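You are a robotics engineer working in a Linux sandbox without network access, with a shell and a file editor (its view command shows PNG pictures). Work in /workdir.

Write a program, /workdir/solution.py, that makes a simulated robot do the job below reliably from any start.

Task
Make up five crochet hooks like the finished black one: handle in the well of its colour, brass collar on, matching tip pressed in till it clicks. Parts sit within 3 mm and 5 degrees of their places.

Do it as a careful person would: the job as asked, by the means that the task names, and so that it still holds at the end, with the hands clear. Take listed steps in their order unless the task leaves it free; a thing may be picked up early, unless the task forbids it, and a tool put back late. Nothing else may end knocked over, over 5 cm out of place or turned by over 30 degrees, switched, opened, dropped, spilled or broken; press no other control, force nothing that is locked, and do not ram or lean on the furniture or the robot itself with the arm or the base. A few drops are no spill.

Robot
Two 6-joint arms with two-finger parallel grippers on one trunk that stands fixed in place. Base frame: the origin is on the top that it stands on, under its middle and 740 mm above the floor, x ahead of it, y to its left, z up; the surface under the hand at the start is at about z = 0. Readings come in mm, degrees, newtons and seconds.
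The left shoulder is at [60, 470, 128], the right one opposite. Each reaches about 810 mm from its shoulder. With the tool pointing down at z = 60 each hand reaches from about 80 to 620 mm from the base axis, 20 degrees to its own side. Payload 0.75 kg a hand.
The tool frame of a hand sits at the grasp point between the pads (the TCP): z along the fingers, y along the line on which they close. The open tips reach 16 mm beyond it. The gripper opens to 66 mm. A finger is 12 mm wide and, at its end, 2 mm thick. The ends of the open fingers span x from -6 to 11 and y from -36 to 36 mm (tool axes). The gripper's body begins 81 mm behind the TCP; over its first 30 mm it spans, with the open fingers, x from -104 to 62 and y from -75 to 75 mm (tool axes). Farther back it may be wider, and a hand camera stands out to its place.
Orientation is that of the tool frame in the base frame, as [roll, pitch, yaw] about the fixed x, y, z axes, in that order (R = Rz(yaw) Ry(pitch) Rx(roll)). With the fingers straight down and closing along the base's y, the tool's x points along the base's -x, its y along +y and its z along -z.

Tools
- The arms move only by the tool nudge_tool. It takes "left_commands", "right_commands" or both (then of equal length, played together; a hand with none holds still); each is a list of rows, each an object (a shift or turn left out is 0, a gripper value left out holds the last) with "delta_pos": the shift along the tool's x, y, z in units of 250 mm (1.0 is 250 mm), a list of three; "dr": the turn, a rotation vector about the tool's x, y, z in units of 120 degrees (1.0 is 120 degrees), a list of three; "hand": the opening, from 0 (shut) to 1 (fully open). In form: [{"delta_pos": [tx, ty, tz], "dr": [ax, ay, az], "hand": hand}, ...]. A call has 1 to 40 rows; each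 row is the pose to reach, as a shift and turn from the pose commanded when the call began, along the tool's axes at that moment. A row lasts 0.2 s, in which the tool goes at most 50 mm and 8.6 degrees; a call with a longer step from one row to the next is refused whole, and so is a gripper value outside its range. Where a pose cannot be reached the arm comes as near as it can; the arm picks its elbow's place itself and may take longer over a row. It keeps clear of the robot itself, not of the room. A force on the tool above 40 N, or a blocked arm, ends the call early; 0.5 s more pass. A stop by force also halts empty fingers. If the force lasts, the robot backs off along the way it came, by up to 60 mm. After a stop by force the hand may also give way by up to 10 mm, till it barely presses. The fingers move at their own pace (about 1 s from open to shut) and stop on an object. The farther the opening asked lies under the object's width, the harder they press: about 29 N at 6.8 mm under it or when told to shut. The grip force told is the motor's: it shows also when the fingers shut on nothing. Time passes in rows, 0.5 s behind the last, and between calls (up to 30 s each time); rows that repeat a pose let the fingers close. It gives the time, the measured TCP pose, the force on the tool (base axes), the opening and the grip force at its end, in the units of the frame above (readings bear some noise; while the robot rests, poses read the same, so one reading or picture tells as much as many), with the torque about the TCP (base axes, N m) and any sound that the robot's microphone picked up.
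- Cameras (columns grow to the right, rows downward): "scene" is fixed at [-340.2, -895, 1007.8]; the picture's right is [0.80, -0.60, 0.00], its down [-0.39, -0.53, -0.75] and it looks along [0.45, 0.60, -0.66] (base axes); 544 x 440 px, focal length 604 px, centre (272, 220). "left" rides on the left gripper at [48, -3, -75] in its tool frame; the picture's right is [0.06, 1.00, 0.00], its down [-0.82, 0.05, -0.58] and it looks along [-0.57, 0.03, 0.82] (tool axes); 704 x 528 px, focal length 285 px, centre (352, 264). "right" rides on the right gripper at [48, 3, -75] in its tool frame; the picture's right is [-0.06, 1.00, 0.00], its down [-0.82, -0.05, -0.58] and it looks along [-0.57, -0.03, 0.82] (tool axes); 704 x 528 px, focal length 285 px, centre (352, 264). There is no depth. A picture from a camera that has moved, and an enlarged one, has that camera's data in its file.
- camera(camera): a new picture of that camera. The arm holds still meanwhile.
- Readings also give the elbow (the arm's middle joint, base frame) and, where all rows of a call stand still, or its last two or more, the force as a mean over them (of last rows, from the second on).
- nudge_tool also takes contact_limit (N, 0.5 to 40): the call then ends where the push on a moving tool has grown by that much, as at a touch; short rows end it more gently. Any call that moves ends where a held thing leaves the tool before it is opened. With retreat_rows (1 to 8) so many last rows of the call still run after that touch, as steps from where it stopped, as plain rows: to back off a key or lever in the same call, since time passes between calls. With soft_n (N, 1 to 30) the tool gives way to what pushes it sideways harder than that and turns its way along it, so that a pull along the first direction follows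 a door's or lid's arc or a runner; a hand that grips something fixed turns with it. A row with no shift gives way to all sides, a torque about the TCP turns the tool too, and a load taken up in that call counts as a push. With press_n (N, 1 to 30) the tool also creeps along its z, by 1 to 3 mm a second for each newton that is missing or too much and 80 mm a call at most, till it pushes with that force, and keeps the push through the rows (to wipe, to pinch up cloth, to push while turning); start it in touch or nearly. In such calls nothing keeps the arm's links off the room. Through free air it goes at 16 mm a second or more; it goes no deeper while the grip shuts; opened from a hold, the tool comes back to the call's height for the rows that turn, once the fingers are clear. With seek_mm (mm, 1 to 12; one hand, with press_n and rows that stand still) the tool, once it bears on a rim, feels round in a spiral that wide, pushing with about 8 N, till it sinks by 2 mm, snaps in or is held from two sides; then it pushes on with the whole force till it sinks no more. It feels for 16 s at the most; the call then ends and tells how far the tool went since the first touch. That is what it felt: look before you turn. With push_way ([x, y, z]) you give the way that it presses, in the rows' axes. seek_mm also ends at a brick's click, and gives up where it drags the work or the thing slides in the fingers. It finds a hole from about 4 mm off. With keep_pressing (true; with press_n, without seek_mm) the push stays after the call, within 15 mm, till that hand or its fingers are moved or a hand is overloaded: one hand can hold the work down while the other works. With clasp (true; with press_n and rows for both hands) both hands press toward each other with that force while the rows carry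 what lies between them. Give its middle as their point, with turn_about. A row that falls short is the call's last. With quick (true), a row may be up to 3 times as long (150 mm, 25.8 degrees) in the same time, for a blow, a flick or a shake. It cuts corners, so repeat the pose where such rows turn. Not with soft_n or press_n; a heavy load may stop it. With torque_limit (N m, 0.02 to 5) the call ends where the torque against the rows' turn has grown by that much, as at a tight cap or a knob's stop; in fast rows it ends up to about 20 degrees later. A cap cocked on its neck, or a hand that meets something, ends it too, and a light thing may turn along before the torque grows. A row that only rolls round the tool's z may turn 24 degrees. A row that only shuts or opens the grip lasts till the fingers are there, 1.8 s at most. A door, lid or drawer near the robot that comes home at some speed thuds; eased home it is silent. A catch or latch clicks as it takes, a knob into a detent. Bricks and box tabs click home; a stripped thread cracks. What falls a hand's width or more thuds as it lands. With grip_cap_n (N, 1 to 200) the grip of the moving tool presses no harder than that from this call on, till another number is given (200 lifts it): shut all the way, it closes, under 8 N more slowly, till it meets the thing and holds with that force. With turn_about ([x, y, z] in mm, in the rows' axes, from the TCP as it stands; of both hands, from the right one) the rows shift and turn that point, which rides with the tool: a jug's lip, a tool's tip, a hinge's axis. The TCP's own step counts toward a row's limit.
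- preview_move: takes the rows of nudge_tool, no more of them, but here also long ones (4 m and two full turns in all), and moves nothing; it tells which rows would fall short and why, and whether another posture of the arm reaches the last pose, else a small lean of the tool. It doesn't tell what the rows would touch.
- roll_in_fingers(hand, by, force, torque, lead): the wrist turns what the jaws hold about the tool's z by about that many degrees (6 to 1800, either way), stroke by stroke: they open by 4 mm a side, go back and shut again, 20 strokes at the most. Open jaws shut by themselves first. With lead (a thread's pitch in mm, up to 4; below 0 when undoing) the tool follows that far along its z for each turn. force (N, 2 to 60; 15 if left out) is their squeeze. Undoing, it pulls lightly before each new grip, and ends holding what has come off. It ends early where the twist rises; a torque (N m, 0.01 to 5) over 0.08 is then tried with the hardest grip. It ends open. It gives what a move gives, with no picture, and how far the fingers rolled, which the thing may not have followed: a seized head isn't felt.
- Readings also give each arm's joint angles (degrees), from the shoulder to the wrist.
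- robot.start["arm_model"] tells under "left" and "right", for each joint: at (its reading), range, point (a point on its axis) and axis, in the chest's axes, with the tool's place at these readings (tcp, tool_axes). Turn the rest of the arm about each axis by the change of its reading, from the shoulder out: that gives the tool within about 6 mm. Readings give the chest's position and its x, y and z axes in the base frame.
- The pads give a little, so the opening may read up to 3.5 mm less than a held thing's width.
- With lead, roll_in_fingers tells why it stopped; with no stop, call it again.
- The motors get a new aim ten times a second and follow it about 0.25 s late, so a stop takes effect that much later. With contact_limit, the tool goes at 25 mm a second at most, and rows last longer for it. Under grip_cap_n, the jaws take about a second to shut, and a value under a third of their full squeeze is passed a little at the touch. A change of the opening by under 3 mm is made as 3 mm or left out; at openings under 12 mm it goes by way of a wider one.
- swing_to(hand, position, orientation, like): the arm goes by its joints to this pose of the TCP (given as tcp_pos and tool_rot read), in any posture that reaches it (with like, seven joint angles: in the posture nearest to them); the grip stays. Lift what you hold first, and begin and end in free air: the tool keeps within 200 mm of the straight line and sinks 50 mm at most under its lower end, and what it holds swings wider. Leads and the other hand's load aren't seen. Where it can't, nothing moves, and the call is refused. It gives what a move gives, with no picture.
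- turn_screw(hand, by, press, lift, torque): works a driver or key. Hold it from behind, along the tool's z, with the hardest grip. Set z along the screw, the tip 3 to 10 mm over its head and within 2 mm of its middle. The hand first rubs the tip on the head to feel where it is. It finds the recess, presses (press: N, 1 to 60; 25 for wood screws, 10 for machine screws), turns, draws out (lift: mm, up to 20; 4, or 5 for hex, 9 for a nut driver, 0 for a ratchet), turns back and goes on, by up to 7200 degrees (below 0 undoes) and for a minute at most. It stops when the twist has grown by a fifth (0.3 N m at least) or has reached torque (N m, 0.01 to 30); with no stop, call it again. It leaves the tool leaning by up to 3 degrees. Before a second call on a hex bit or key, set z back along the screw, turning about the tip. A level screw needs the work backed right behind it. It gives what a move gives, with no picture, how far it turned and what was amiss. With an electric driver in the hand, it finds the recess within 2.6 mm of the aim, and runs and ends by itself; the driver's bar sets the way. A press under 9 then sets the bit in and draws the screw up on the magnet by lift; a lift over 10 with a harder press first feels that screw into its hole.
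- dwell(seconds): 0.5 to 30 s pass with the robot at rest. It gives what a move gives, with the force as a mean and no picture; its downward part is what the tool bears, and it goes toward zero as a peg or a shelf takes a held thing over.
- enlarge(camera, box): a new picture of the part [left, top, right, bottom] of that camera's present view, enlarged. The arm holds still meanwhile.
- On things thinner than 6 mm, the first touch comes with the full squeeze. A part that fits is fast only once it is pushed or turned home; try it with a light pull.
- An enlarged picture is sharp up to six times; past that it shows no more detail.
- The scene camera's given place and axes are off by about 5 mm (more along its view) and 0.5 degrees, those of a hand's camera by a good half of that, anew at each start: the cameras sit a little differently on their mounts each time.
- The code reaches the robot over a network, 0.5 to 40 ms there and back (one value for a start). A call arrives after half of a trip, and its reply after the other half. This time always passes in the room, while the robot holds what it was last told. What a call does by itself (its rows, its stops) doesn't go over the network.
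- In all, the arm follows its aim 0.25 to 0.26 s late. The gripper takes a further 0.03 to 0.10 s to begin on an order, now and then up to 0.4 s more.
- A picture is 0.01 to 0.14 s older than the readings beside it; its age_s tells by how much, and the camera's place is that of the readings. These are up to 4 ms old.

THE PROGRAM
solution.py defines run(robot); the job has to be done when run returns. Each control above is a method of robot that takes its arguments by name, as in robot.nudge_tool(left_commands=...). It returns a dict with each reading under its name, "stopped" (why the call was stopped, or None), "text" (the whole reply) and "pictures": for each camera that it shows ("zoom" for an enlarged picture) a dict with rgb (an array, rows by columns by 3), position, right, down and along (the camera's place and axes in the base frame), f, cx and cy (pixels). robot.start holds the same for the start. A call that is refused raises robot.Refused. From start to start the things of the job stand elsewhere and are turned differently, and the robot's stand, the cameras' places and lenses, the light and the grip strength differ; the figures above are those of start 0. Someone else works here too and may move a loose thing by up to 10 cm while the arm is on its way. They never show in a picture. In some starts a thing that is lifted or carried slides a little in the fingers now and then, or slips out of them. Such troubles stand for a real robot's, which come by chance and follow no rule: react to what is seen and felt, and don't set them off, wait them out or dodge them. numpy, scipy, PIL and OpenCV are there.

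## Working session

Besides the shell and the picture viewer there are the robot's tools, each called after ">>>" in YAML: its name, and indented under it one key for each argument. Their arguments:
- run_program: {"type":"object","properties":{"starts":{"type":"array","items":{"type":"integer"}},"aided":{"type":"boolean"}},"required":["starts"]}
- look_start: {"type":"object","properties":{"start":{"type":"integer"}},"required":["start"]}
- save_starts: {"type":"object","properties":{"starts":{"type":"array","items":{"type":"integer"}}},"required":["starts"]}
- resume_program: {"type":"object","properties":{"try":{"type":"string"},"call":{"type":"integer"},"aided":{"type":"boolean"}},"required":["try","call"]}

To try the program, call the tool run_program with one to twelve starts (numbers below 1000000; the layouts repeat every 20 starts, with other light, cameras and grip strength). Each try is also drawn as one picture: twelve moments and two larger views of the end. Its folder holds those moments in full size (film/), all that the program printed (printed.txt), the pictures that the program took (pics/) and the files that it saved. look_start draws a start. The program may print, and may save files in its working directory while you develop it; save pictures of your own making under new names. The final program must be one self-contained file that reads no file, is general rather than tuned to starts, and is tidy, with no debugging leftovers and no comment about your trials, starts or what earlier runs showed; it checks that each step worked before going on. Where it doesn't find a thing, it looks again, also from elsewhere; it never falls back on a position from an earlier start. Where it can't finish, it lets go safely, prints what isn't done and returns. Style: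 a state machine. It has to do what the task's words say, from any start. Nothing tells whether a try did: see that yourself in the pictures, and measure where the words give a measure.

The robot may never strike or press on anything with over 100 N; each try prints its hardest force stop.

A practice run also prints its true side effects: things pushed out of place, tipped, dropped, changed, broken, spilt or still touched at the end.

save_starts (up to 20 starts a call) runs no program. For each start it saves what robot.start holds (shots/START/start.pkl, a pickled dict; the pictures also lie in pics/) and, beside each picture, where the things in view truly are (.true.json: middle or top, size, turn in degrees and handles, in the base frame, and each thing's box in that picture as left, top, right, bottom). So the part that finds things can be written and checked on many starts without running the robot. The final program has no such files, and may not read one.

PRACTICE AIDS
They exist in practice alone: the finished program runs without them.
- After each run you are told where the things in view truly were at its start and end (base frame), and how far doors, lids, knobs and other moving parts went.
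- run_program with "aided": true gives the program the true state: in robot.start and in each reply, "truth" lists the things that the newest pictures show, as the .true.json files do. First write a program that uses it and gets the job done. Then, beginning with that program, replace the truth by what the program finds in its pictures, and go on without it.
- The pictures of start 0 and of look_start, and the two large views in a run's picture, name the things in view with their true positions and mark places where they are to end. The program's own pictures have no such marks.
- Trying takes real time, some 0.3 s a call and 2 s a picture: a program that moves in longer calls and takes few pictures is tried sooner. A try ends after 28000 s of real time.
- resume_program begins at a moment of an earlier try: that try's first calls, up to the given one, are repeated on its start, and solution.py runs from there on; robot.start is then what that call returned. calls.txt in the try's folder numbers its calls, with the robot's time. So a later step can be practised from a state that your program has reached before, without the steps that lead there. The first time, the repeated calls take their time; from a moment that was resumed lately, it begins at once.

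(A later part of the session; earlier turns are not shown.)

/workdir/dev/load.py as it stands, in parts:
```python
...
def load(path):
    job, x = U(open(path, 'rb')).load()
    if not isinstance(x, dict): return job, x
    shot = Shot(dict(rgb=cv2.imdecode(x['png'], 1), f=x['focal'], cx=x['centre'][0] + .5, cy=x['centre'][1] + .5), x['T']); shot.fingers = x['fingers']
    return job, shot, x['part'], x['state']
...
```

View /tmp/a.png

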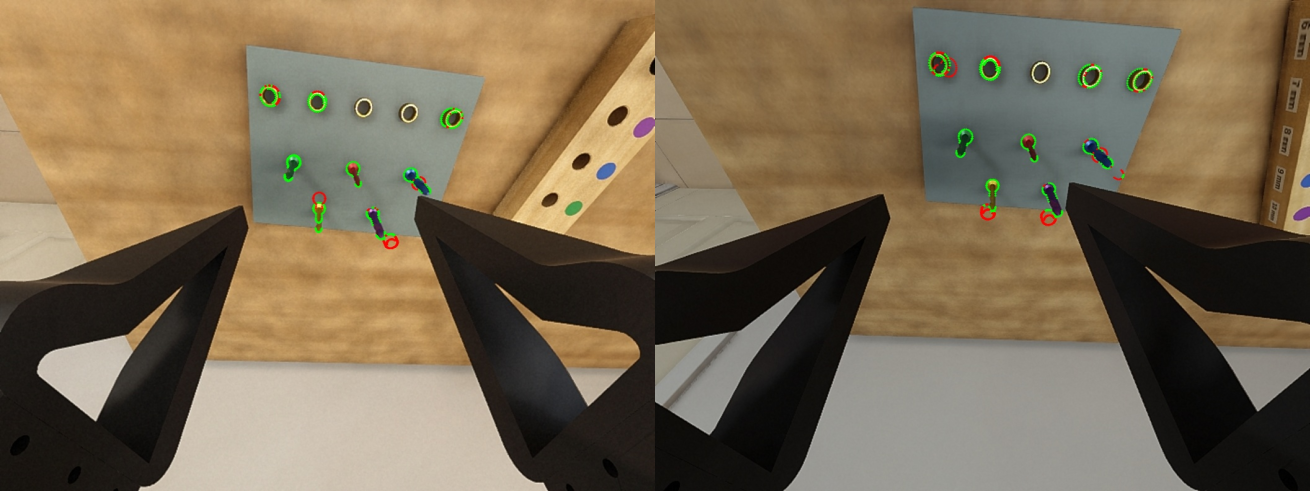

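```bash
cd /workdir; python3 - <<'EOF'
import re,glob,pickle,numpy as np
np.set_printoptions(suppress=True,precision=2)
for d in sorted(glob.glob('runs/023_start*')):
    prev=None;out=[]
    for l in open(d+'/log.txt'):
        if 'STATE take' in l: prev=None
        m=re.search(r'held (\w+ \w+) \[(.*?)\] \[(.*?)\]',l)
        if m:
            p=np.array(m[2].split(),float);a=np.array(m[3].split(),float)
            if prev is None and np.abs(p-[2.9,0,11]).max()>2.5: out.append('%s fresh %s'%(m[1],p))
            if prev is not None and (np.abs(p-prev[0]).max()>1.0 or np.abs(a-prev[1]).max()>0.03): out.append('%s %s %s'%(m[1],p-prev[0],a-prev[1]))
            prev=(p,a)
    print(d[-7:],'; '.join(out))
T=pickle.load(open('runs/023_start5/truth.pkl','rb')); print(T[-1][1][0] if isinstance(T[-1][1],list) else str(T[-1][1])[:300])
last=None
for c,t in T:
    for o in t:
        if 'tip' in o['name'] and 'green' in str(o):
            s=(o.get('middle'),o.get('turn', o.get('turned')))
            if s!=last: print(c,s,end='; ')
            last=s
EOF
```

```text
start11 green handle fresh [ 1.33 -0.12  7.67]; green handle [0.26 0.02 1.37] [0. 0. 0.]; blue handle [-0.41  0.02 -0.29] [ 0.05  0.   -0.02]
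start13 purple handle fresh [ 3.33 -0.03  7.2 ]; brass collar [ 0.05 -0.03  1.54] [-0.01  0.    0.  ]; yellow tip fresh [ 3.82 -0.11  8.18]
start14 blue handle fresh [3.11 0.13 8.11]; red handle fresh [2.75 0.07 8.28]
start15 purple tip [ 0.41 -0.01  1.24] [0. 0. 0.]; red tip [-0.08  0.    1.41] [ 0.   -0.01  0.  ]
_start5 blue handle fresh [ 1.32 -0.08  8.1 ]; purple handle fresh [ 1.35 -0.05  8.4 ]; red handle fresh [ 0.16 -0.03  8.3 ]; brass collar fresh [ 2.69 -0.19 16.61]
_start6 yellow handle fresh [ 1.3  -0.14  8.43]
_start7 green handle fresh [ 3.25 -0.11  8.36]; yellow handle fresh [ 2.12 -0.05  7.76]; blue tip fresh [ 2.05 -0.06  8.37]
_start8 red handle [0.03 0.   2.53] [0. 0. 0.]; yellow handle fresh [2.21 0.13 7.9 ]
{'name': 'hook stand', 'centre': [321.0, -259.0, 20.0], 'size': [300.0, 80.0, 39.0], 'yaw': 151.0, 'tilt': 0, 'foot_top_z': [0.0, 39.0]}
```

```bash
cd /workdir; wc -l src/*.py dev/*.py; cat src/10_geometry.py src/20_arm.py
```

```text
    95 src/10_geometry.py
   319 src/20_arm.py
   186 src/30_vision.py
   144 src/40_things.py
   285 src/50_world.py
   386 src/60_job.py
    10 dev/a1.py
    14 dev/a2.py
    31 dev/base.py
    63 dev/c1.py
    71 dev/c2.py
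    35 dev/c3.py
     7 dev/c4.py
    34 dev/c5.py
  1415 dev/core.py
   100 dev/dbg.py
    28 dev/e1.py
    24 dev/e2.py
    24 dev/e3.py
    37 dev/e4.py
    19 dev/e5.py
    71 dev/e6.py
    69 dev/e7.py
    26 dev/e8.py
    16 dev/e9.py
    11 dev/ed.py
    13 dev/ent.py
    29 dev/f1.py
    21 dev/f2.py
    11 dev/f3.py
    26 dev/f4.py
    12 dev/f5.py
     8 dev/f6.py
    18 dev/g1.py
    21 dev/g2.py
    14 dev/ins.py
    37 dev/kin.py
    29 dev/lint.py
    16 dev/load.py
    11 dev/mont.py
    87 dev/old_sysid.py
     1 dev/only.py
    12 dev/plot.py
    14 dev/skip.py
    17 dev/sum.py
    26 dev/t1.py
    37 dev/t2.py
    49 dev/vis0.py
  4029 total
"""Make up five crochet hooks: handle into its well, collar on, tip pressed home.

The hand cameras measure everything against edge models of the stand, the two boards and the
parts. The same pictures keep a calibration of each arm up to date. Lengths are in mm, angles in
radians unless a name or a comment says degrees.
"""
import itertools

import cv2
import numpy as np
from scipy.spatial import ConvexHull

UP = np.array([0.0, 0.0, 1.0])
DEG = np.pi / 180


class Trouble(Exception):
    """A step did not work out; the state machine decides how to go on."""


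# ---------------------------------------------------------------- geometry

def norm(v):
    return np.linalg.norm(v, axis=-1)


def unit(v):
    v = np.asarray(v, float)
    return v / np.maximum(norm(v), 1e-9)[..., None]


def rotation(vector):
    return cv2.Rodrigues(np.array(vector, float))[0]


def rotation_vector(R):
    return cv2.Rodrigues(np.ascontiguousarray(R, float))[0].ravel()


def spin(axis, angle):
    """Rotation matrices about the x, y or z axis (0, 1, 2), for one angle or many."""
    R = np.zeros(np.shape(angle) + (3, 3))
    i, j = (axis + 1) % 3, (axis + 2) % 3
    R[..., axis, axis] = 1
    R[..., i, i] = R[..., j, j] = np.cos(angle)
    R[..., j, i] = np.sin(angle)
    R[..., i, j] = -np.sin(angle)
    return R


def pose(R=np.eye(3), p=(0, 0, 0)):
    T = np.eye(4)
    T[:3, :3], T[:3, 3] = R, p
    return T


def inverse(T):
    return pose(T[:3, :3].T, -T[:3, :3].T @ T[:3, 3])


def twist(x):
    return pose(rotation(x[3:]), x[:3])


def shifted(T, by):
    return pose(T[:3, :3], T[:3, 3] + by)


def carry(T, points):
    return np.asarray(points, float) @ T[:3, :3].T + T[:3, 3]


def pointing(heading, lean=0.0):
    """The tool's axes with the fingers down, leaning forward along the heading."""
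    return spin(2, heading) @ spin(1, np.pi - lean)


def bearing(v):
    return np.arctan2(v[1], v[0])


def angle_between(a, b):
    return np.arccos(np.clip(unit(a) @ unit(b), -1, 1))


def aligning(a, b):
    """The smallest rotation that takes direction a to direction b."""
    return rotation(unit(np.cross(a, b) + [1e-12, 0, 0]) * angle_between(a, b))


def grid(half_x, half_y, step):
    """Level shifts that cover a rectangle."""
    xs, ys = (np.arange(-int(h / step), int(h / step) + 1) * step for h in (half_x, half_y))
    return np.stack(np.meshgrid(xs, ys, [0.0]), -1).reshape(-1, 3)


# ---------------------------------------------------------------- the arms

class Chain:
    """Kinematics of one arm: waist, shoulder, elbow, forearm roll, wrist pitch, tool roll."""

    LOW = np.array([-165, -70, 20, -150, 12, -168]) * DEG
    HIGH = np.array([165, 76, 155, 150, 120, 168]) * DEG
    STOPS = np.array([[-173, -88, 9, -170, 4, -173], [173, 80, 164, 170, 125, 173]]) * DEG

    def __init__(self, start, side):
        model = start["arm_model"][side]
        points = np.array([model["point"][i] for i in (1, 3, 5)] + [model["tcp"]])
        self.shoulder = points[0] + start["chest position"]
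        self.upper, self.fore, self.hand = norm(np.diff(points, axis=0))

    def links(self, q):
        """Forearm axes, tool axes, elbow, wrist and TCP, for one posture or many."""
        waist = spin(2, q[..., 0])
        forearm = waist @ spin(1, q[..., 1] + q[..., 2]) @ spin(2, q[..., 3])
        tool = forearm @ spin(1, q[..., 4]) @ spin(2, q[..., 5])
        elbow = self.shoulder + self.upper * (waist @ spin(1, q[..., 1]))[..., 2]
        wrist = elbow + self.fore * forearm[..., 2]
        return forearm, tool, elbow, wrist, wrist + self.hand * tool[..., 2]

    def forward(self, q):
        _, tool, _, _, tcp = self.links(q)
        return pose(tool, tcp)

    def solve(self, T):
        d = T[:3, 3] - self.hand * T[:3, 2] - self.shoulder
        cosine = (d @ d - self.upper ** 2 - self.fore ** 2) / (2 * self.upper * self.fore)
        elbow = np.arccos(np.clip(cosine, -1, 1))
        shoulder = np.arctan2(norm(d[:2]), d[2]) - np.arctan2(
            self.fore * np.sin(elbow), self.upper + self.fore * np.cos(elbow))
        R = (spin(2, bearing(d)) @ spin(1, shoulder + elbow)).T @ T[:3, :3]
        return np.array([bearing(d), shoulder, elbow, np.arctan2(R[1, 2], R[0, 2]),
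                         np.arccos(np.clip(R[2, 2], -1, 1)), np.arctan2(R[2, 1], -R[2, 0])])

    def slack(self, q):
        """How far the posture is inside the joints' working range."""
        return min((q - self.LOW).min(), (self.HIGH - q).min())

    def within_stops(self, q):
        """The nearest posture that the joints allow; it must be near enough to do instead."""
        allowed = np.clip(q, *self.STOPS)
        if norm(self.links(allowed)[4] - self.links(q)[4]) > 15:
            raise Trouble("out of reach")
        return allowed

    def jacobian(self, q):
        """The TCP's twist per joint, and each joint's share of the arm's weight."""
        forearm, tool, elbow, wrist, tcp = self.links(q)
        level = spin(2, q[0])[:, 1]
        axes = np.array([UP, level, level, forearm[:, 2], forearm[:, 1], tool[:, 2]])
        pivots = np.array([self.shoulder, self.shoulder, elbow, wrist, wrist, wrist])
        masses = ((0.8, (self.shoulder + elbow) / 2, 2), (0.7, (elbow + wrist) / 2, 3),
                  (0.8, (wrist + tcp) / 2 - 10 * tool[:, 0], 5))
        load = sum(mass * (np.cross(UP, centre - pivots) * axes).sum(1) * (np.arange(6) < joints)
                   for mass, centre, joints in masses) / 100
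        return np.vstack([np.cross(axes, tcp - pivots).T, axes.T]), load


class Friction:
    """Learns how far each joint comes to rest from its command, by the way it last moved."""

    def __init__(self):
        self.value = np.c_[np.array([0, -0.33, 0.26, 0, 0.13, 0]) * DEG, np.ones(6)]
        self.cover = np.tile(np.diag([(0.2 * DEG) ** 2, 0.15 ** 2]), (6, 1, 1))

    @staticmethod
    def terms(load, way):
        half = np.array([0.11, 0.14 * abs(load[1]), 0.31, 0.08, 0.16, 0.12]) * DEG
        return np.stack([np.ones(6), half * (np.array([0, 1.7, 0, 0, 0, 0]) - way)], 1)

    def lag(self, load, way):
        return (self.terms(load, way) * self.value).sum(1)

    def learn(self, load, way, lag, pushed):
        for j, h in enumerate(self.terms(load, way)):
            if pushed[j]:
                self.cover[j] += np.diag([(0.08 * DEG) ** 2, 0.02 ** 2])
                gain = self.cover[j] @ h / (h @ self.cover[j] @ h + (0.13 * DEG) ** 2)
                self.value[j] += gain * (lag[j] - h @ self.value[j])
                self.value[j, 1] = np.clip(self.value[j, 1], 0.5, 1.8)
                self.cover[j] -= np.outer(gain, h @ self.cover[j])


class Belief:
    """Mean and covariance of the arms' calibration and of the fixtures' places."""

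    def __init__(self):
        self.mean, self.cover = np.zeros(0), np.zeros((0, 0))

    def add(self, spread):
        slots = len(self.mean) + np.arange(len(spread))
        self.mean = np.r_[self.mean, np.zeros(len(spread))]
        self.cover = np.pad(self.cover, (0, len(spread)))
        self.loosen(slots, spread)
        return slots

    def loosen(self, slots, spread):
        self.cover[slots, slots] += np.square(spread)

    def fade(self, slots, keep, spread):
        self.mean[slots] *= keep
        self.cover[slots] *= keep
        self.cover[:, slots] *= keep
        self.loosen(slots, np.sqrt(1 - keep ** 2) * spread)


class Arm:
    """One arm: its readings, where its fingers truly are, and moves that allow for friction."""

    FULL_OPENING = 66.0
    LOCAL_ERROR = np.array([0.9, 0.9, 0.9, 0.005, 0.005, 0.005])
    STIFFNESS = np.array([100, 280, 227, 78, 40, 10]) * 1000.0  # of the joints, N mm per radian
    SCATTER = np.array([0.1, 0.1, 0.15, 0.14, 0.16, 0.2]) * DEG  # of a joint that sticks and slips
    TOLERANCE = np.array([0.5, 0.5, 1.3, 0.8 * DEG, 0.8 * DEG, 2.5 * DEG])

    def __init__(self, robot, side, belief):
        self.robot, self.side, self.belief = robot, side, belief
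        self.chain, self.friction = Chain(robot.start, side), Friction()
        self.offsets = belief.add([0.03] * 6)
        self.sags = belief.add([1e-5, 0.002, 0.004, 0.007, 0.004, 1e-5])
        self.tool = belief.add([1.0, 1.0, 1.0, 0.006, 0.006, 0.006])
        self.local = belief.add(self.LOCAL_ERROR)
        self.q = self.held = None
        self.heard = []
        self.take(robot.start)
        self.aim = self.chain.forward(self.q)
        self.way, self.tension, self.synced = np.zeros(6), np.zeros(6), False
        self.read_mount = inverse(self.aim) @ camera_pose(robot.start["pictures"][side])
        self.mount = self.read_mount

    def take(self, reply):
        roll, pitch, yaw = np.array(reply[self.side + "_tool_rot"]) * DEG
        self.reply = reply
        self.opening = float(reply[self.side + "_grip_width"])
        self.force = np.array(reply[self.side + "_wrist_force"], float)
        self.read(pose(spin(2, yaw) @ spin(1, pitch) @ spin(0, roll), reply[self.side + "_tcp_pos"]))

    def read(self, T):
        q = self.chain.solve(T)
        if self.q is not None:
            way = norm(self.chain.forward(self.q)[:3, 3] - T[:3, 3]) + 150 * norm(q - self.q)
            self.belief.fade(self.local, np.exp(-way / 250), self.LOCAL_ERROR)
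        self.q = q

    def bend(self, q, mean):
        return mean[self.offsets] + mean[self.sags] * self.chain.jacobian(q)[1]

    def place(self, mean=None):
        """Where the fingers truly are."""
        mean = self.belief.mean if mean is None else mean
        return (self.chain.forward(self.q + self.bend(self.q, mean))
                @ twist(mean[self.tool] + mean[self.local]))

    def sensitivity(self, mean):
        """The fingers' twist, in base axes, per value of the belief."""
        jacobian, load = self.chain.jacobian(self.q + self.bend(self.q, mean))
        H = np.zeros((6, len(mean)))
        H[:, self.offsets], H[:, self.sags] = jacobian, jacobian * load
        H[:, self.tool] = H[:, self.local] = np.kron(np.eye(2), self.place(mean)[:3, :3])
        return H

    def posture(self, T):
        """The joint readings at which the fingers truly are at T."""
        mean = self.belief.mean
        q = self.chain.solve(T @ inverse(twist(mean[self.tool] + mean[self.local])))
        return q - self.bend(q - mean[self.offsets], mean)

    def send(self, aims, opening=None, **options):
        """Play tool poses as rows. Returns False if the call ended early."""
        for first in range(0, len(aims), 20):
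            rows = []
            for T in aims[first:first + 20]:
                step = inverse(self.aim) @ T
                rows.append({"delta_pos": (step[:3, 3] / 250).tolist(),
                             "dr": (rotation_vector(step[:3, :3]) / (120 * DEG)).tolist()})
                if opening is not None:
                    rows[-1]["hand"] = opening / self.FULL_OPENING
            self.take(self.robot.nudge_tool(**{self.side + "_commands": rows}, **options))
            self.aim = T
            self.heard += [line for line in self.reply["text"].splitlines() if line.startswith("heard")]
            if self.reply["stopped"] or "out of reach" in self.reply["text"]:
                self.lose_aim()
                return False
        return True

    def lose_aim(self):
        """After a stop the robot commands the measured pose; the next sync makes that exact."""
        self.aim, self.tension, self.synced = self.chain.forward(self.q), np.zeros(6), False

    def sync(self):
        """In free air, command the present aim in absolute terms, so that it is known exactly."""
        if not self.synced:
            R = self.aim[:3, :3]
            angles = np.array([np.arctan2(R[2, 1], R[2, 2]), -np.arcsin(R[2, 0]), np.arctan2(R[1, 0], R[0, 0])])
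            try:
                self.take(self.robot.swing_to(hand=self.side, position=self.aim[:3, 3].tolist(),
                                              orientation=(angles / DEG).tolist(),
                                              like=list(self.reply[self.side + "_joint angles"])))
                self.synced = not self.reply["stopped"]
            except self.robot.Refused:
                pass

    def follow(self, postures, pace=32.0, rest=2, opening=None, learn=True, tension=0.0):
        """Go through postures (as read), at most `pace` mm a row, taking up the joints' play.

        `tension` is how far the last command lies beyond the last posture, to press on something.
        """
        aims, q, command = [], self.q, self.chain.solve(self.aim)
        for goal in postures:
            pushed = np.abs(goal - q) > 0.03 * DEG
            self.way = np.where(pushed, np.sign(goal - q), self.way)
            for point, speed, extra in ((q, 40.0, self.tension), (goal, pace, tension)):
                load = self.chain.jacobian(point)[1]
                wanted = np.where(pushed, point - self.friction.lag(load, self.way), command - self.tension) + extra
                aims += self.between(command, wanted, speed, point is goal)
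                command, self.tension = wanted, extra + np.zeros(6)
            q = goal
        aims += [self.chain.forward(command)] * (rest + (not aims))
        done = self.send(aims, opening)
        if done and learn:
            self.friction.learn(load, self.way, self.q - command, pushed)
        return done

    def between(self, a, b, pace, eased):
        """Rows from one commanded posture to the next; long stretches start and end gently."""
        _, tool, _, _, tcp = self.chain.links(np.linspace(a, b, 9))
        turns = [norm(rotation_vector(R.T @ S)) for R, S in zip(tool, tool[1:])]
        rows = 8 * max(norm(np.diff(tcp, axis=0)).max() / pace, max(turns) / (7 * DEG))
        if rows < 0.005:
            return []
        speeds = np.ones(int(np.ceil(rows)))
        if eased and rows > 1.5:
            speeds = np.r_[0.3, 0.6, speeds[1:], 0.6, 0.3]
        return [self.chain.forward(a + (b - a) * s) for s in np.cumsum(speeds) / speeds.sum()]

    def slide(self, T, pace=10.0, **options):
        """Move the fingers to T along a straight line."""
        here = self.place()
        turn = rotation_vector(T[:3, :3] @ here[:3, :3].T)
        shift = T[:3, 3] - here[:3, 3]
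        count = int(norm(shift) / 15) + 1
        postures = [self.posture(pose(rotation(turn * s) @ here[:3, :3], here[:3, 3] + shift * s))
                    for s in np.arange(1, count + 1) / count]
        return self.follow([self.chain.within_stops(q) for q in postures], pace, **options)

    def levers(self, point):
        """The twist per joint of a point that is given in the tool frame."""
        jacobian = self.chain.jacobian(self.q + self.bend(self.q, self.belief.mean))[0]
        jacobian[:3] += np.cross(jacobian[3:].T, self.place()[:3, :3] @ point).T
        return jacobian

    def firmness(self):
        """Newtons per mm with which the hand presses down on what stops it."""
        return self.STIFFNESS[1] / self.levers(np.zeros(3))[2, 1] ** 2

    def inch(self, T, point, push=0.0, learn=True, joints=(1, 1, 1, 1, 1, 1)):
        """One fine move that brings a point of the tool toward its place in T, pressing down by `push` N.

        Every joint that moves adds its scatter, the more if it turns back, so few are used.
        """
        here, levers = self.place(), self.levers(point)
        error = np.r_[carry(T, point) - carry(here, point), rotation_vector(T[:3, :3] @ here[:3, :3].T)]
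        A, b = levers / self.TOLERANCE[:, None], error / self.TOLERANCE
        sizes = norm(A.T)

        def option(used):
            B = A * used
            change = np.linalg.solve(B.T @ B + np.diag((0.05 * sizes) ** 2), B.T @ b)
            scatter = self.SCATTER * np.where(change * self.way > 0, 1, [1.2, 3, 1.5, 1.2, 1.2, 1])
            risk = sizes * np.hypot(scatter * used, 0.05 * change)
            return norm(A @ change - b) ** 2 + risk @ risk, change

        options = [option(np.array(used)) for used in itertools.product(*(range(1 + j) for j in joints))][1:]
        if push:
            options = [(cost, change) for cost, change in options if change[1] > 0.04 * DEG] or options
        change = min(options, key=lambda o: o[0])[1]
        return self.follow([self.q + change], 6.0, 2, learn=learn and not push,
                           tension=-push * levers[2] / self.STIFFNESS)

    def settle(self, T, point, within, rounds=4):
        """Come down to T, and correct until a point of the tool is within so many mm sideways."""
        for _ in range(rounds):
            error = carry(self.place(), point) - carry(T, point)
            if norm(error[:2]) < within and -4 < error[2] < within + 0.8:
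                return True
            if not (self.slide(shifted(T, UP)) if norm(error) > 14 else self.inch(T, point)):
                raise Trouble("the arm was stopped")
        return False

    def relax(self):
        """Take all force out of the joints, so that the hand stays put when it lets go."""
        self.way, self.tension = np.zeros(6), np.zeros(6)
        command = self.q - self.friction.lag(self.chain.jacobian(self.q)[1], self.way)
        self.send(self.between(self.chain.solve(self.aim), command, 20.0, False) + [self.chain.forward(command)])

    def grip(self, opening, rows=3, **options):
        return self.send([self.aim] * rows, opening, **options)

    def balls(self, q, opening, held=None):
        """Spheres (centres per posture, radii) around the hand, what it holds, and the arm."""
        hand = [(0, y, -95, 22) for y in (-58, -35, -12, 12, 35, 58)]
        hand += [(44, 0, -90, 21), (-48, 0, -115, 25), (-90, 0, -118, 29), (0, 0, -135, 40),
                 (0, 0, -180, 40)]
        for x, out, z, radius in ((3, 1.5, 11, 5), (2, 3.5, 1, 8), (1, 7, -14, 12), (-9, 13, -36, 13),
                                  (6, 13, -36, 13), (-14, 15, -57, 15), (14, 15, -57, 15)):
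            hand += [(x, side * (opening / 2 + out), z, radius) for side in (-1, 1)]
        hand = np.array(hand + ([] if held is None else list(held)), float)
        _, tool, elbow, wrist, tcp = self.chain.links(q + self.bend(q[0], self.belief.mean))
        along = np.linspace(0, 1, 6)[:, None]
        centres = [tcp[:, None] + hand[:, :3] @ tool.transpose(0, 2, 1),
                   elbow[:, None] + along * (wrist - elbow)[:, None],
                   self.chain.shoulder + along * (elbow - self.chain.shoulder)[:, None]]
        return np.concatenate(centres, 1), np.r_[hand[:, 3], [42] * 6, [55] * 6]
```

```bash
cd /workdir; cat src/30_vision.py src/40_things.py
```

```text
# ---------------------------------------------------------------- edges and pictures
# An edge model is an array with one row per edge point: its place, the edge's direction, the
# way out of the shape, and weights of the log colour that is higher inside than outside.

COLOURS = ("red", "yellow", "green", "blue", "purple")
CONTRAST = {"red": (1, -0.6, -0.4), "yellow": (0.4, 0.5, -0.9), "green": (-0.8, 0.8, 0),
            "blue": (-0.8, 0, 0.8), "purple": (0.1, -0.8, 0.7), "brass": (0.8, 0.4, -1.0),
            "black": (-0.4, -0.3, -0.3), "grey": (-0.8, 0.1, 0.7), "light": (0.2, 0.4, 0.5)}
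PAINTS = {"red": (170, 32, 35), "yellow": (200, 155, 20), "green": (35, 120, 55), "blue": (40, 80, 165),
          "purple": (115, 45, 140)}


def chroma(rgb):
    tone = np.log(np.asarray(rgb, float) + 10)
    return tone - tone.mean(-1, keepdims=True)


def edge_points(points, along, out, colour):
    return np.hstack(np.broadcast_arrays(points, along, out, np.array(CONTRAST[colour], float)))


def line_edge(a, b, out, count, colour):
    a, b = np.array(a, float), np.array(b, float)
    return edge_points(a + (b - a) * (np.arange(count)[:, None] + 0.5) / count, unit(b - a), out, colour)


def ring_edge(centre, radius, count, colour, out=(1, 0)):
    R = spin(2, (np.arange(count) + 0.5) * 2 * np.pi / count)
    return edge_points(centre + radius * R[..., 0], R[..., 1], out[0] * R[..., 0] + out[1] * UP, colour)


def carry_edges(T, edges):
    R = T[:3, :3].T
    return np.hstack([carry(T, edges[:, :3]), edges[:, 3:6] @ R, edges[:, 6:9] @ R, edges[:, 9:]])


def camera_pose(picture):
    axes = np.array([picture["right"], picture["down"], picture["along"]], float).T
    return pose(rotation(rotation_vector(axes)), picture["position"])


def finger_edges(opening):
    edges = []
    for side in (-1, 1):
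        near, far = (np.array([x, side * opening / 2, 15.5]) for x in (7.7, -1.9))
        back, inner = np.array([0.211, side * 0.4, -1]), np.array([-0.321, side * 0.08, -1])
        corner = near + [0, side * 3.0, 0]
        edges += [line_edge(near - [1.4, 0, 0], far + [1.4, 0, 0], [0, -side, 0], 8, "black"),
                  line_edge(corner + 2 * back, corner + 26 * back, [1, 0, 1], 12, "black"),
                  line_edge(far + 2 * inner, far + 22 * inner, [0, -side, 0], 12, "black")]
    return np.vstack(edges)


def finger_hulls(opening):
    """Each finger as a convex body: rows of a face's normal and offset, in the tool frame."""
    slices = ((15.5, -1.9, 7.7, 0, 3), (-40, -22, 20, 4, 26), (-55, -29, 29, 5, 30), (-77, -29, 29, 5, 30))
    return [ConvexHull([(x, side * (opening / 2 + y), z) for z, x0, x1, y0, y1 in slices
                        for x in (x0, x1) for y in (y0, y1)]).equations for side in (-1, 1)]


def sample(image, pixels, blend=cv2.INTER_LINEAR):
    flat = pixels.astype(np.float32).reshape(len(pixels), -1, 2)
    values = cv2.remap(image, flat, None, blend, borderMode=cv2.BORDER_CONSTANT, borderValue=[np.nan] * 3)
    return values.reshape(pixels.shape[:-1] + (3,))


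class Shot:
    """A picture with the best guess of its camera's pose."""

    def __init__(self, picture, T, mount=None, opening=0.0):
        self.rgb = np.asarray(picture["rgb"], np.float32)
        self.size = np.array(self.rgb.shape[1::-1])
        self.focal, self.centre = picture["f"], np.array([picture["cx"], picture["cy"]]) - 0.5
        self.T = T
        self.fingers = [] if mount is None else [faces @ mount for faces in finger_hulls(opening)]
        self.tones = None

    @property
    def eye(self):
        return self.T[:3, 3]

    def local(self, points):
        return (points - self.eye) @ self.T[:3, :3]

    def project(self, local):
        return self.centre + self.focal * local[..., :2] / np.maximum(local[..., 2:], 1)

    def pixel(self, points):
        return self.project(self.local(points))

    def behind_fingers(self, local):
        hidden = np.zeros(len(local), bool)
        for faces in self.fingers:
            slope = local @ faces[:, :3].T
            cut = (1.2 - faces[:, 3]) / np.where(np.abs(slope) < 1e-9, 1e-9, slope)
            hidden |= np.where(slope < 0, cut, 0).max(1) < np.minimum(np.where(slope < 0, 1, cut).min(1), 1)
        return hidden

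    def sees(self, points):
        local = self.local(points)
        pixels = self.project(local)
        return ((local[:, 2] > 20) & (pixels > 5).all(1) & (pixels < self.size - 6).all(1)
                & ~self.behind_fingers(local))

    def shows(self, points, colour, strength=0.25):
        """For each of the points, whether it has this one of the five colours."""
        tint = chroma(sample(self.rgb, self.pixel(points)))
        nearest = (tint @ unit(chroma(list(PAINTS.values()))).T).argmax(1)
        wanted = COLOURS.index("yellow" if colour == "brass" else colour)
        return (nearest == wanted) & (norm(tint) > strength)

    def match(self, edges, reach):
        """Look for each edge along its normal, within `reach` pixels.

        Returns how far out it lies, whether it was seen, and the pixels it moves per mm.
        """
        points, local = edges[:, :3], self.local(edges[:, :3])
        pixels = self.project(local)
        along = unit(self.pixel(points + 0.05 * edges[:, 3:6]) - pixels)
        normal = along[:, ::-1] * [1, -1]
        normal *= np.where((normal * (self.pixel(points + 0.05 * edges[:, 6:9]) - pixels)).sum(1) < 0, -1, 1)[:, None]
        gain = np.c_[normal * self.focal, -(normal * (pixels - self.centre)).sum(1)] / local[:, 2:]

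        steps = np.arange(-reach - 2, reach + 2.01, 0.5)
        rgb = sample(self.rgb, pixels[:, None, None] + normal[:, None, None] * steps[:, None, None]
                     + along[:, None, None] * np.array([[-1], [0], [1]])).mean(2)
        tone = np.einsum("nkc,nc->nk", np.log(rgb + 12), edges[:, 9:])
        contrast = np.nan_to_num(tone[:, :-8] + tone[:, 1:-7] + tone[:, 2:-6]
                                 - tone[:, 8:] - tone[:, 7:-1] - tone[:, 6:-2]) / 3
        sharpness = np.nan_to_num(norm(rgb[:, 3:-5] - rgb[:, 5:-3]))
        best = (np.clip(contrast, 0, 0.5) * np.sqrt(sharpness) * np.exp(-0.5 * (steps[4:-4] / reach) ** 2)).argmax(1)
        rows = np.arange(len(edges))
        across = np.nan_to_num(rgb[rows[:, None], best[:, None] + np.arange(9)])
        drop = -np.diff(np.einsum("nkc,nc->nk", across, unit(across[:, :2].sum(1) - across[:, -2:].sum(1))))
        drop = np.clip(drop - 0.3 * drop.max(1, keepdims=True), 0, None)
        offset = steps[best + 4] + drop @ np.arange(-1.75, 1.76, 0.5) / np.maximum(drop.sum(1), 1e-6)
        return offset, contrast[rows, best] > 0.06, gain @ self.T[:3, :3].T

    def sweep(self, edges, shifts, gap):
        """How well the edges fit the picture at each of the shifts."""
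        if self.tones is None:
            self.tones = np.log(cv2.GaussianBlur(self.rgb, (0, 0), 0.8) + 12)
            cells = np.stack(np.meshgrid(*(np.arange(2, n, 4) for n in self.size)), -1)
            rays = np.concatenate([(cells - self.centre) / self.focal, np.ones_like(cells[..., :1])], -1)
            hidden = self.behind_fingers(500 * rays.reshape(-1, 3)).reshape(cells.shape[:2])
            self.tones[cv2.resize(hidden.astype(np.uint8), tuple(self.size.tolist())) > 0] = np.nan
        moves = (shifts @ self.T[:3, :3]).astype(np.float32)
        tones = []
        for side in (-gap, gap):
            local = self.local(edges[:, :3] + side * edges[:, 6:9]).astype(np.float32)
            scale = np.float32(self.focal) / np.maximum(local[:, 2:] + moves[:, 2], 1)
            pixels = np.stack([(local[:, i:i + 1] + moves[:, i]) * scale + np.float32(self.centre[i])
                               for i in (0, 1)], -1)
            tones.append(sample(self.tones, pixels, cv2.INTER_NEAREST))
        contrast = ((tones[0] - tones[1]) @ edges[:, 9:, None].astype(np.float32))[..., 0]
        return np.clip(np.nan_to_num(contrast), -0.15, 0.3).sum(0)


def robust_step(H, offset, information, pull, reach):
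    """The change that best explains the edges' offsets and a prior, and what is known after it."""
    step = np.zeros(H.shape[1])
    noise = max(0.35, reach / 5) ** 2 * max(1.0, len(H) / 30)
    for width in (reach / 2, reach / 4, reach / 4):
        weight = 1 / (1 + ((offset - H @ step) / width) ** 2) / noise
        total = information + H.T @ (H * weight[:, None])
        step = np.linalg.solve(total, H.T @ (weight * offset) + information @ pull)
    return step, total


def rigid_gain(points, gain, pivot):
    """Pixels that edges move per twist of their body about the pivot."""
    return np.hstack([gain, np.cross(points - pivot, gain)])


def calibrate_mount(picture, mount, opening):
    """Find the camera's place on the hand from the fingertips in its picture."""
    shot, edges, change = Shot(picture, mount), finger_edges(opening), np.zeros(6)
    information = np.diag(1 / np.array([8, 8, 8, 0.002, 0.002, 0.002]) ** 2)
    for reach in (16, 12, 8, 4, 2, 2):
        moved = carry_edges(twist(change), edges)
        offset, seen, gain = shot.match(moved, reach)
        H = rigid_gain(moved[:, :3], gain, np.zeros(3))
        change = change + robust_step(H[seen], offset[seen], information, -change, reach)[0]
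    return inverse(twist(change)) @ mount, np.mean(seen & (np.abs(offset) < 0.7))


# ---------------------------------------------------------------- the things of the job

WELL_DEPTH, BOARD_TOP, STEM = 28.0, 19.0, 11.5
SEATS = {"handle": 0.0, "collar": 90.0, "tip": 90.5}  # a part's foot above the handle's foot
SHANKS = dict(zip(COLOURS, (6, 7, 8, 9, 10)), black=12)


class Fixture:
    """A block that stands on the table and carries parts."""

    def __init__(self, name, size, belief):
        self.name, self.size, self.belief = name, np.array(size, float), belief
        self.slots = belief.add([1.0, 1.0, 0.01])
        self.top, self.found = size[2], False

    def place(self, mean=None):
        x, y, yaw = (self.belief.mean if mean is None else mean)[self.slots]
        return pose(spin(2, yaw), (x, y, 0))

    def covers(self, point, margin=0.0):
        return (np.abs(carry(inverse(self.place()), point))[:2] < self.size[:2] / 2 + margin).all()

    def sides(self):
        for axis, sign in itertools.product((0, 1), (-1, 1)):
            out, along = sign * np.eye(3)[axis], np.eye(3)[1 - axis] * self.size / 2
            yield out * self.size / 2 - along, out * self.size / 2 + along, out, int(norm(along) / 6)

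    def edges(self, T, eye):
        eye, lift, edges = carry(inverse(T), eye), self.top * UP, []
        for a, b, out, count in self.sides():
            facing = (eye - a) @ out > 0
            edges.append(line_edge(a + lift * (not facing), b + lift * (not facing), out, count, "grey"))
        return carry_edges(T, np.vstack(edges))


class Stand(Fixture):
    """The wooden stand: six wells in a row, each with a dot of its colour beside it."""

    def __init__(self, belief):
        super().__init__("stand", (300, 80, 39), belief)
        self.wells = {c: np.array([48.0 * k - 120, 11.9, self.top]) for k, c in enumerate(SHANKS)}
        self.dots = {c: well - [0, 35.2, 0] for c, well in self.wells.items()}
        self.model = np.vstack(
            [ring_edge(dot, 9.8, 14, colour) for colour, dot in self.dots.items()]
            + [ring_edge(self.wells[colour], 9.4, 10, "black") for colour in COLOURS]
            + [line_edge(a + self.top * UP, b + self.top * UP, out, count // 2 + 2, "light")
               for a, b, out, count in self.sides()])

    def edges(self, T, eye):
        return carry_edges(T, self.model)


class Part:
    """A turned part. Its frame has the origin at the foot and z along the axis."""

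    def __init__(self, kind, colour):
        self.kind, self.colour = kind, colour
        self.holder, self.local = None, None
        self.fitted = False
        if kind == "handle":
            self.hold, self.width = 78.0, 18.0
            knots = [(0, 7.5), (1.5, 9), (89.5, 9), (90, 8.5), (90, 6), (101.2, 6), (102, 5.2)]
        elif kind == "collar":
            self.hold, self.width = 8.0, 18.0
            knots = [(0, 8.2), (0.8, 9), (11.2, 9), (12, 8.2)]
        else:
            self.hold, self.width = 29.0, SHANKS[colour]
            r = self.width / 2
            knots = [(0, 2), (1.5, 3), (STEM, 3), (STEM, 7.5), (14.5, 7.5), (16.5, r), (68, r), (73, 0.8 * r),
                     (77, 0.28 * r)]
        self.length = knots[-1][0]
        self.profile = np.array([(0, 0), *knots, (self.length, 0)], float)  # rows of height and radius
        self.normals = unit(np.diff(self.profile, axis=0) * [1, -1])  # outward and upward, per face
        self.cones = np.hstack([self.profile[:-1], self.profile[1:]])[self.normals[:, 0] > 0]
        corners = zip(self.profile[1:], self.normals, self.normals[1:])
        self.rings = np.vstack([ring_edge(z * UP, r, 2 * int(4 + 1.2 * r), colour, unit(below + above))
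                                for (z, r), below, above in corners if above[1] > below[1]])

    def __str__(self):
        return f"{self.colour} {self.kind}"

    def place(self):
        return self.local if self.holder is None else self.holder.place() @ self.local

    def put(self, T, holder):
        self.holder = holder
        self.local = T if holder is None else inverse(holder.place()) @ T

    def ends(self):
        return carry(self.place(), [0 * UP, self.length * UP])

    def gap(self, T, eye, points, beyond=1.0):
        """How far the lines of sight to the points pass outside the part."""
        eye, rays = carry(inverse(T), eye), (points - eye) @ T[:3, :3]
        low, r_low, high, r_high = self.cones.T[:, :, None]
        slope = (r_high - r_low) / (high - low)
        level = np.maximum((rays[:, :2] ** 2).sum(1), 1e-9)
        nearest = -(rays[:, :2] @ eye[:2]) / level
        rise = slope * rays[:, 2]
        nearest = nearest + norm(eye[:2] + nearest[:, None] * rays[:, :2]) * rise / np.sqrt(
            level * np.maximum(level - rise ** 2, 1e-9))
        ends = (np.array([low, high]) - eye[2]) / (rays[:, 2] + 1e-9)
        first, last = np.maximum(ends.min(0), 0), np.minimum(ends.max(0), beyond)
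        at = eye + np.clip(nearest, first, last)[..., None] * rays
        gap = np.where(first <= last, norm(at[..., :2]) - r_low - slope * (at[..., 2] - low), np.inf).min(0)
        in_bore = (norm((eye + rays)[:, :2]) < 4.5) & (np.abs(eye[2] + rays[:, 2] - 11) < 2)
        return np.where(in_bore & (self.kind == "collar"), np.inf, gap)

    def edges(self, T, eye):
        """The outline as seen from the eye, and the mouth of the bore."""
        view, edges = carry(inverse(T), eye), [self.rings]
        for low, r_low, high, r_high in self.cones:
            slope = (r_high - r_low) / (high - low)
            cosine = (r_low + slope * (view[2] - low)) / max(norm(view[:2]), 1e-6)
            for side in (-1, 1) if abs(cosine) < 0.9 and high - low > 2.5 else ():
                out = spin(2, bearing(view) + side * np.arccos(cosine))[:, 0]
                edges.append(line_edge(r_low * out + low * UP, r_high * out + high * UP, out - slope * UP,
                                       int((high - low) / 7) + 2, self.colour))
        edges = np.vstack(edges)
        edges = edges[self.gap(np.eye(4), view, edges[:, :3] + 0.03 * edges[:, 6:9], np.inf) > 0]
        from_above = view[2] > self.length + 0.6 * norm(view[:2])
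        if self.kind == "tip":
            edges = edges[(edges[:, 2] < 46) | (edges[:, 2] > 67)]  # the hook's notch lies between
        elif self.kind == "handle" and from_above:
            edges = np.vstack([edges, ring_edge(101 * UP, 3.1, 12, "black")])
        elif from_above:
            mouth = ring_edge(11.2 * UP, 6.45, 20, self.colour, (-1, 0))
            edges = np.vstack([edges, mouth[mouth[:, :2] @ unit(view[:2]) > 0]])
        return carry_edges(T, edges)

    def skin(self, T, eye):
        """Points that show the part's colour."""
        if self.kind == "collar":
            return carry(T, ring_edge(10 * UP, 8.0, 12, "brass")[:, :3])
        axis = carry(T, np.linspace(16, 0.85 * self.length, 12)[:, None] * UP)
        return axis + unit(eye - axis) * self.width

    def balls(self, T):
        """Spheres (centre and radius) that stand in for the part."""
        rows = [(z, max(r_low, r_high)) for low, r_low, high, r_high in self.cones if high - low > 2
                for z in np.linspace(low, high, 2 * int((high - low) / 11 + 1) + 1)[1::2]]
        heights, radii = np.array(rows).T
        return np.c_[carry(T, heights[:, None] * UP), radii]
```

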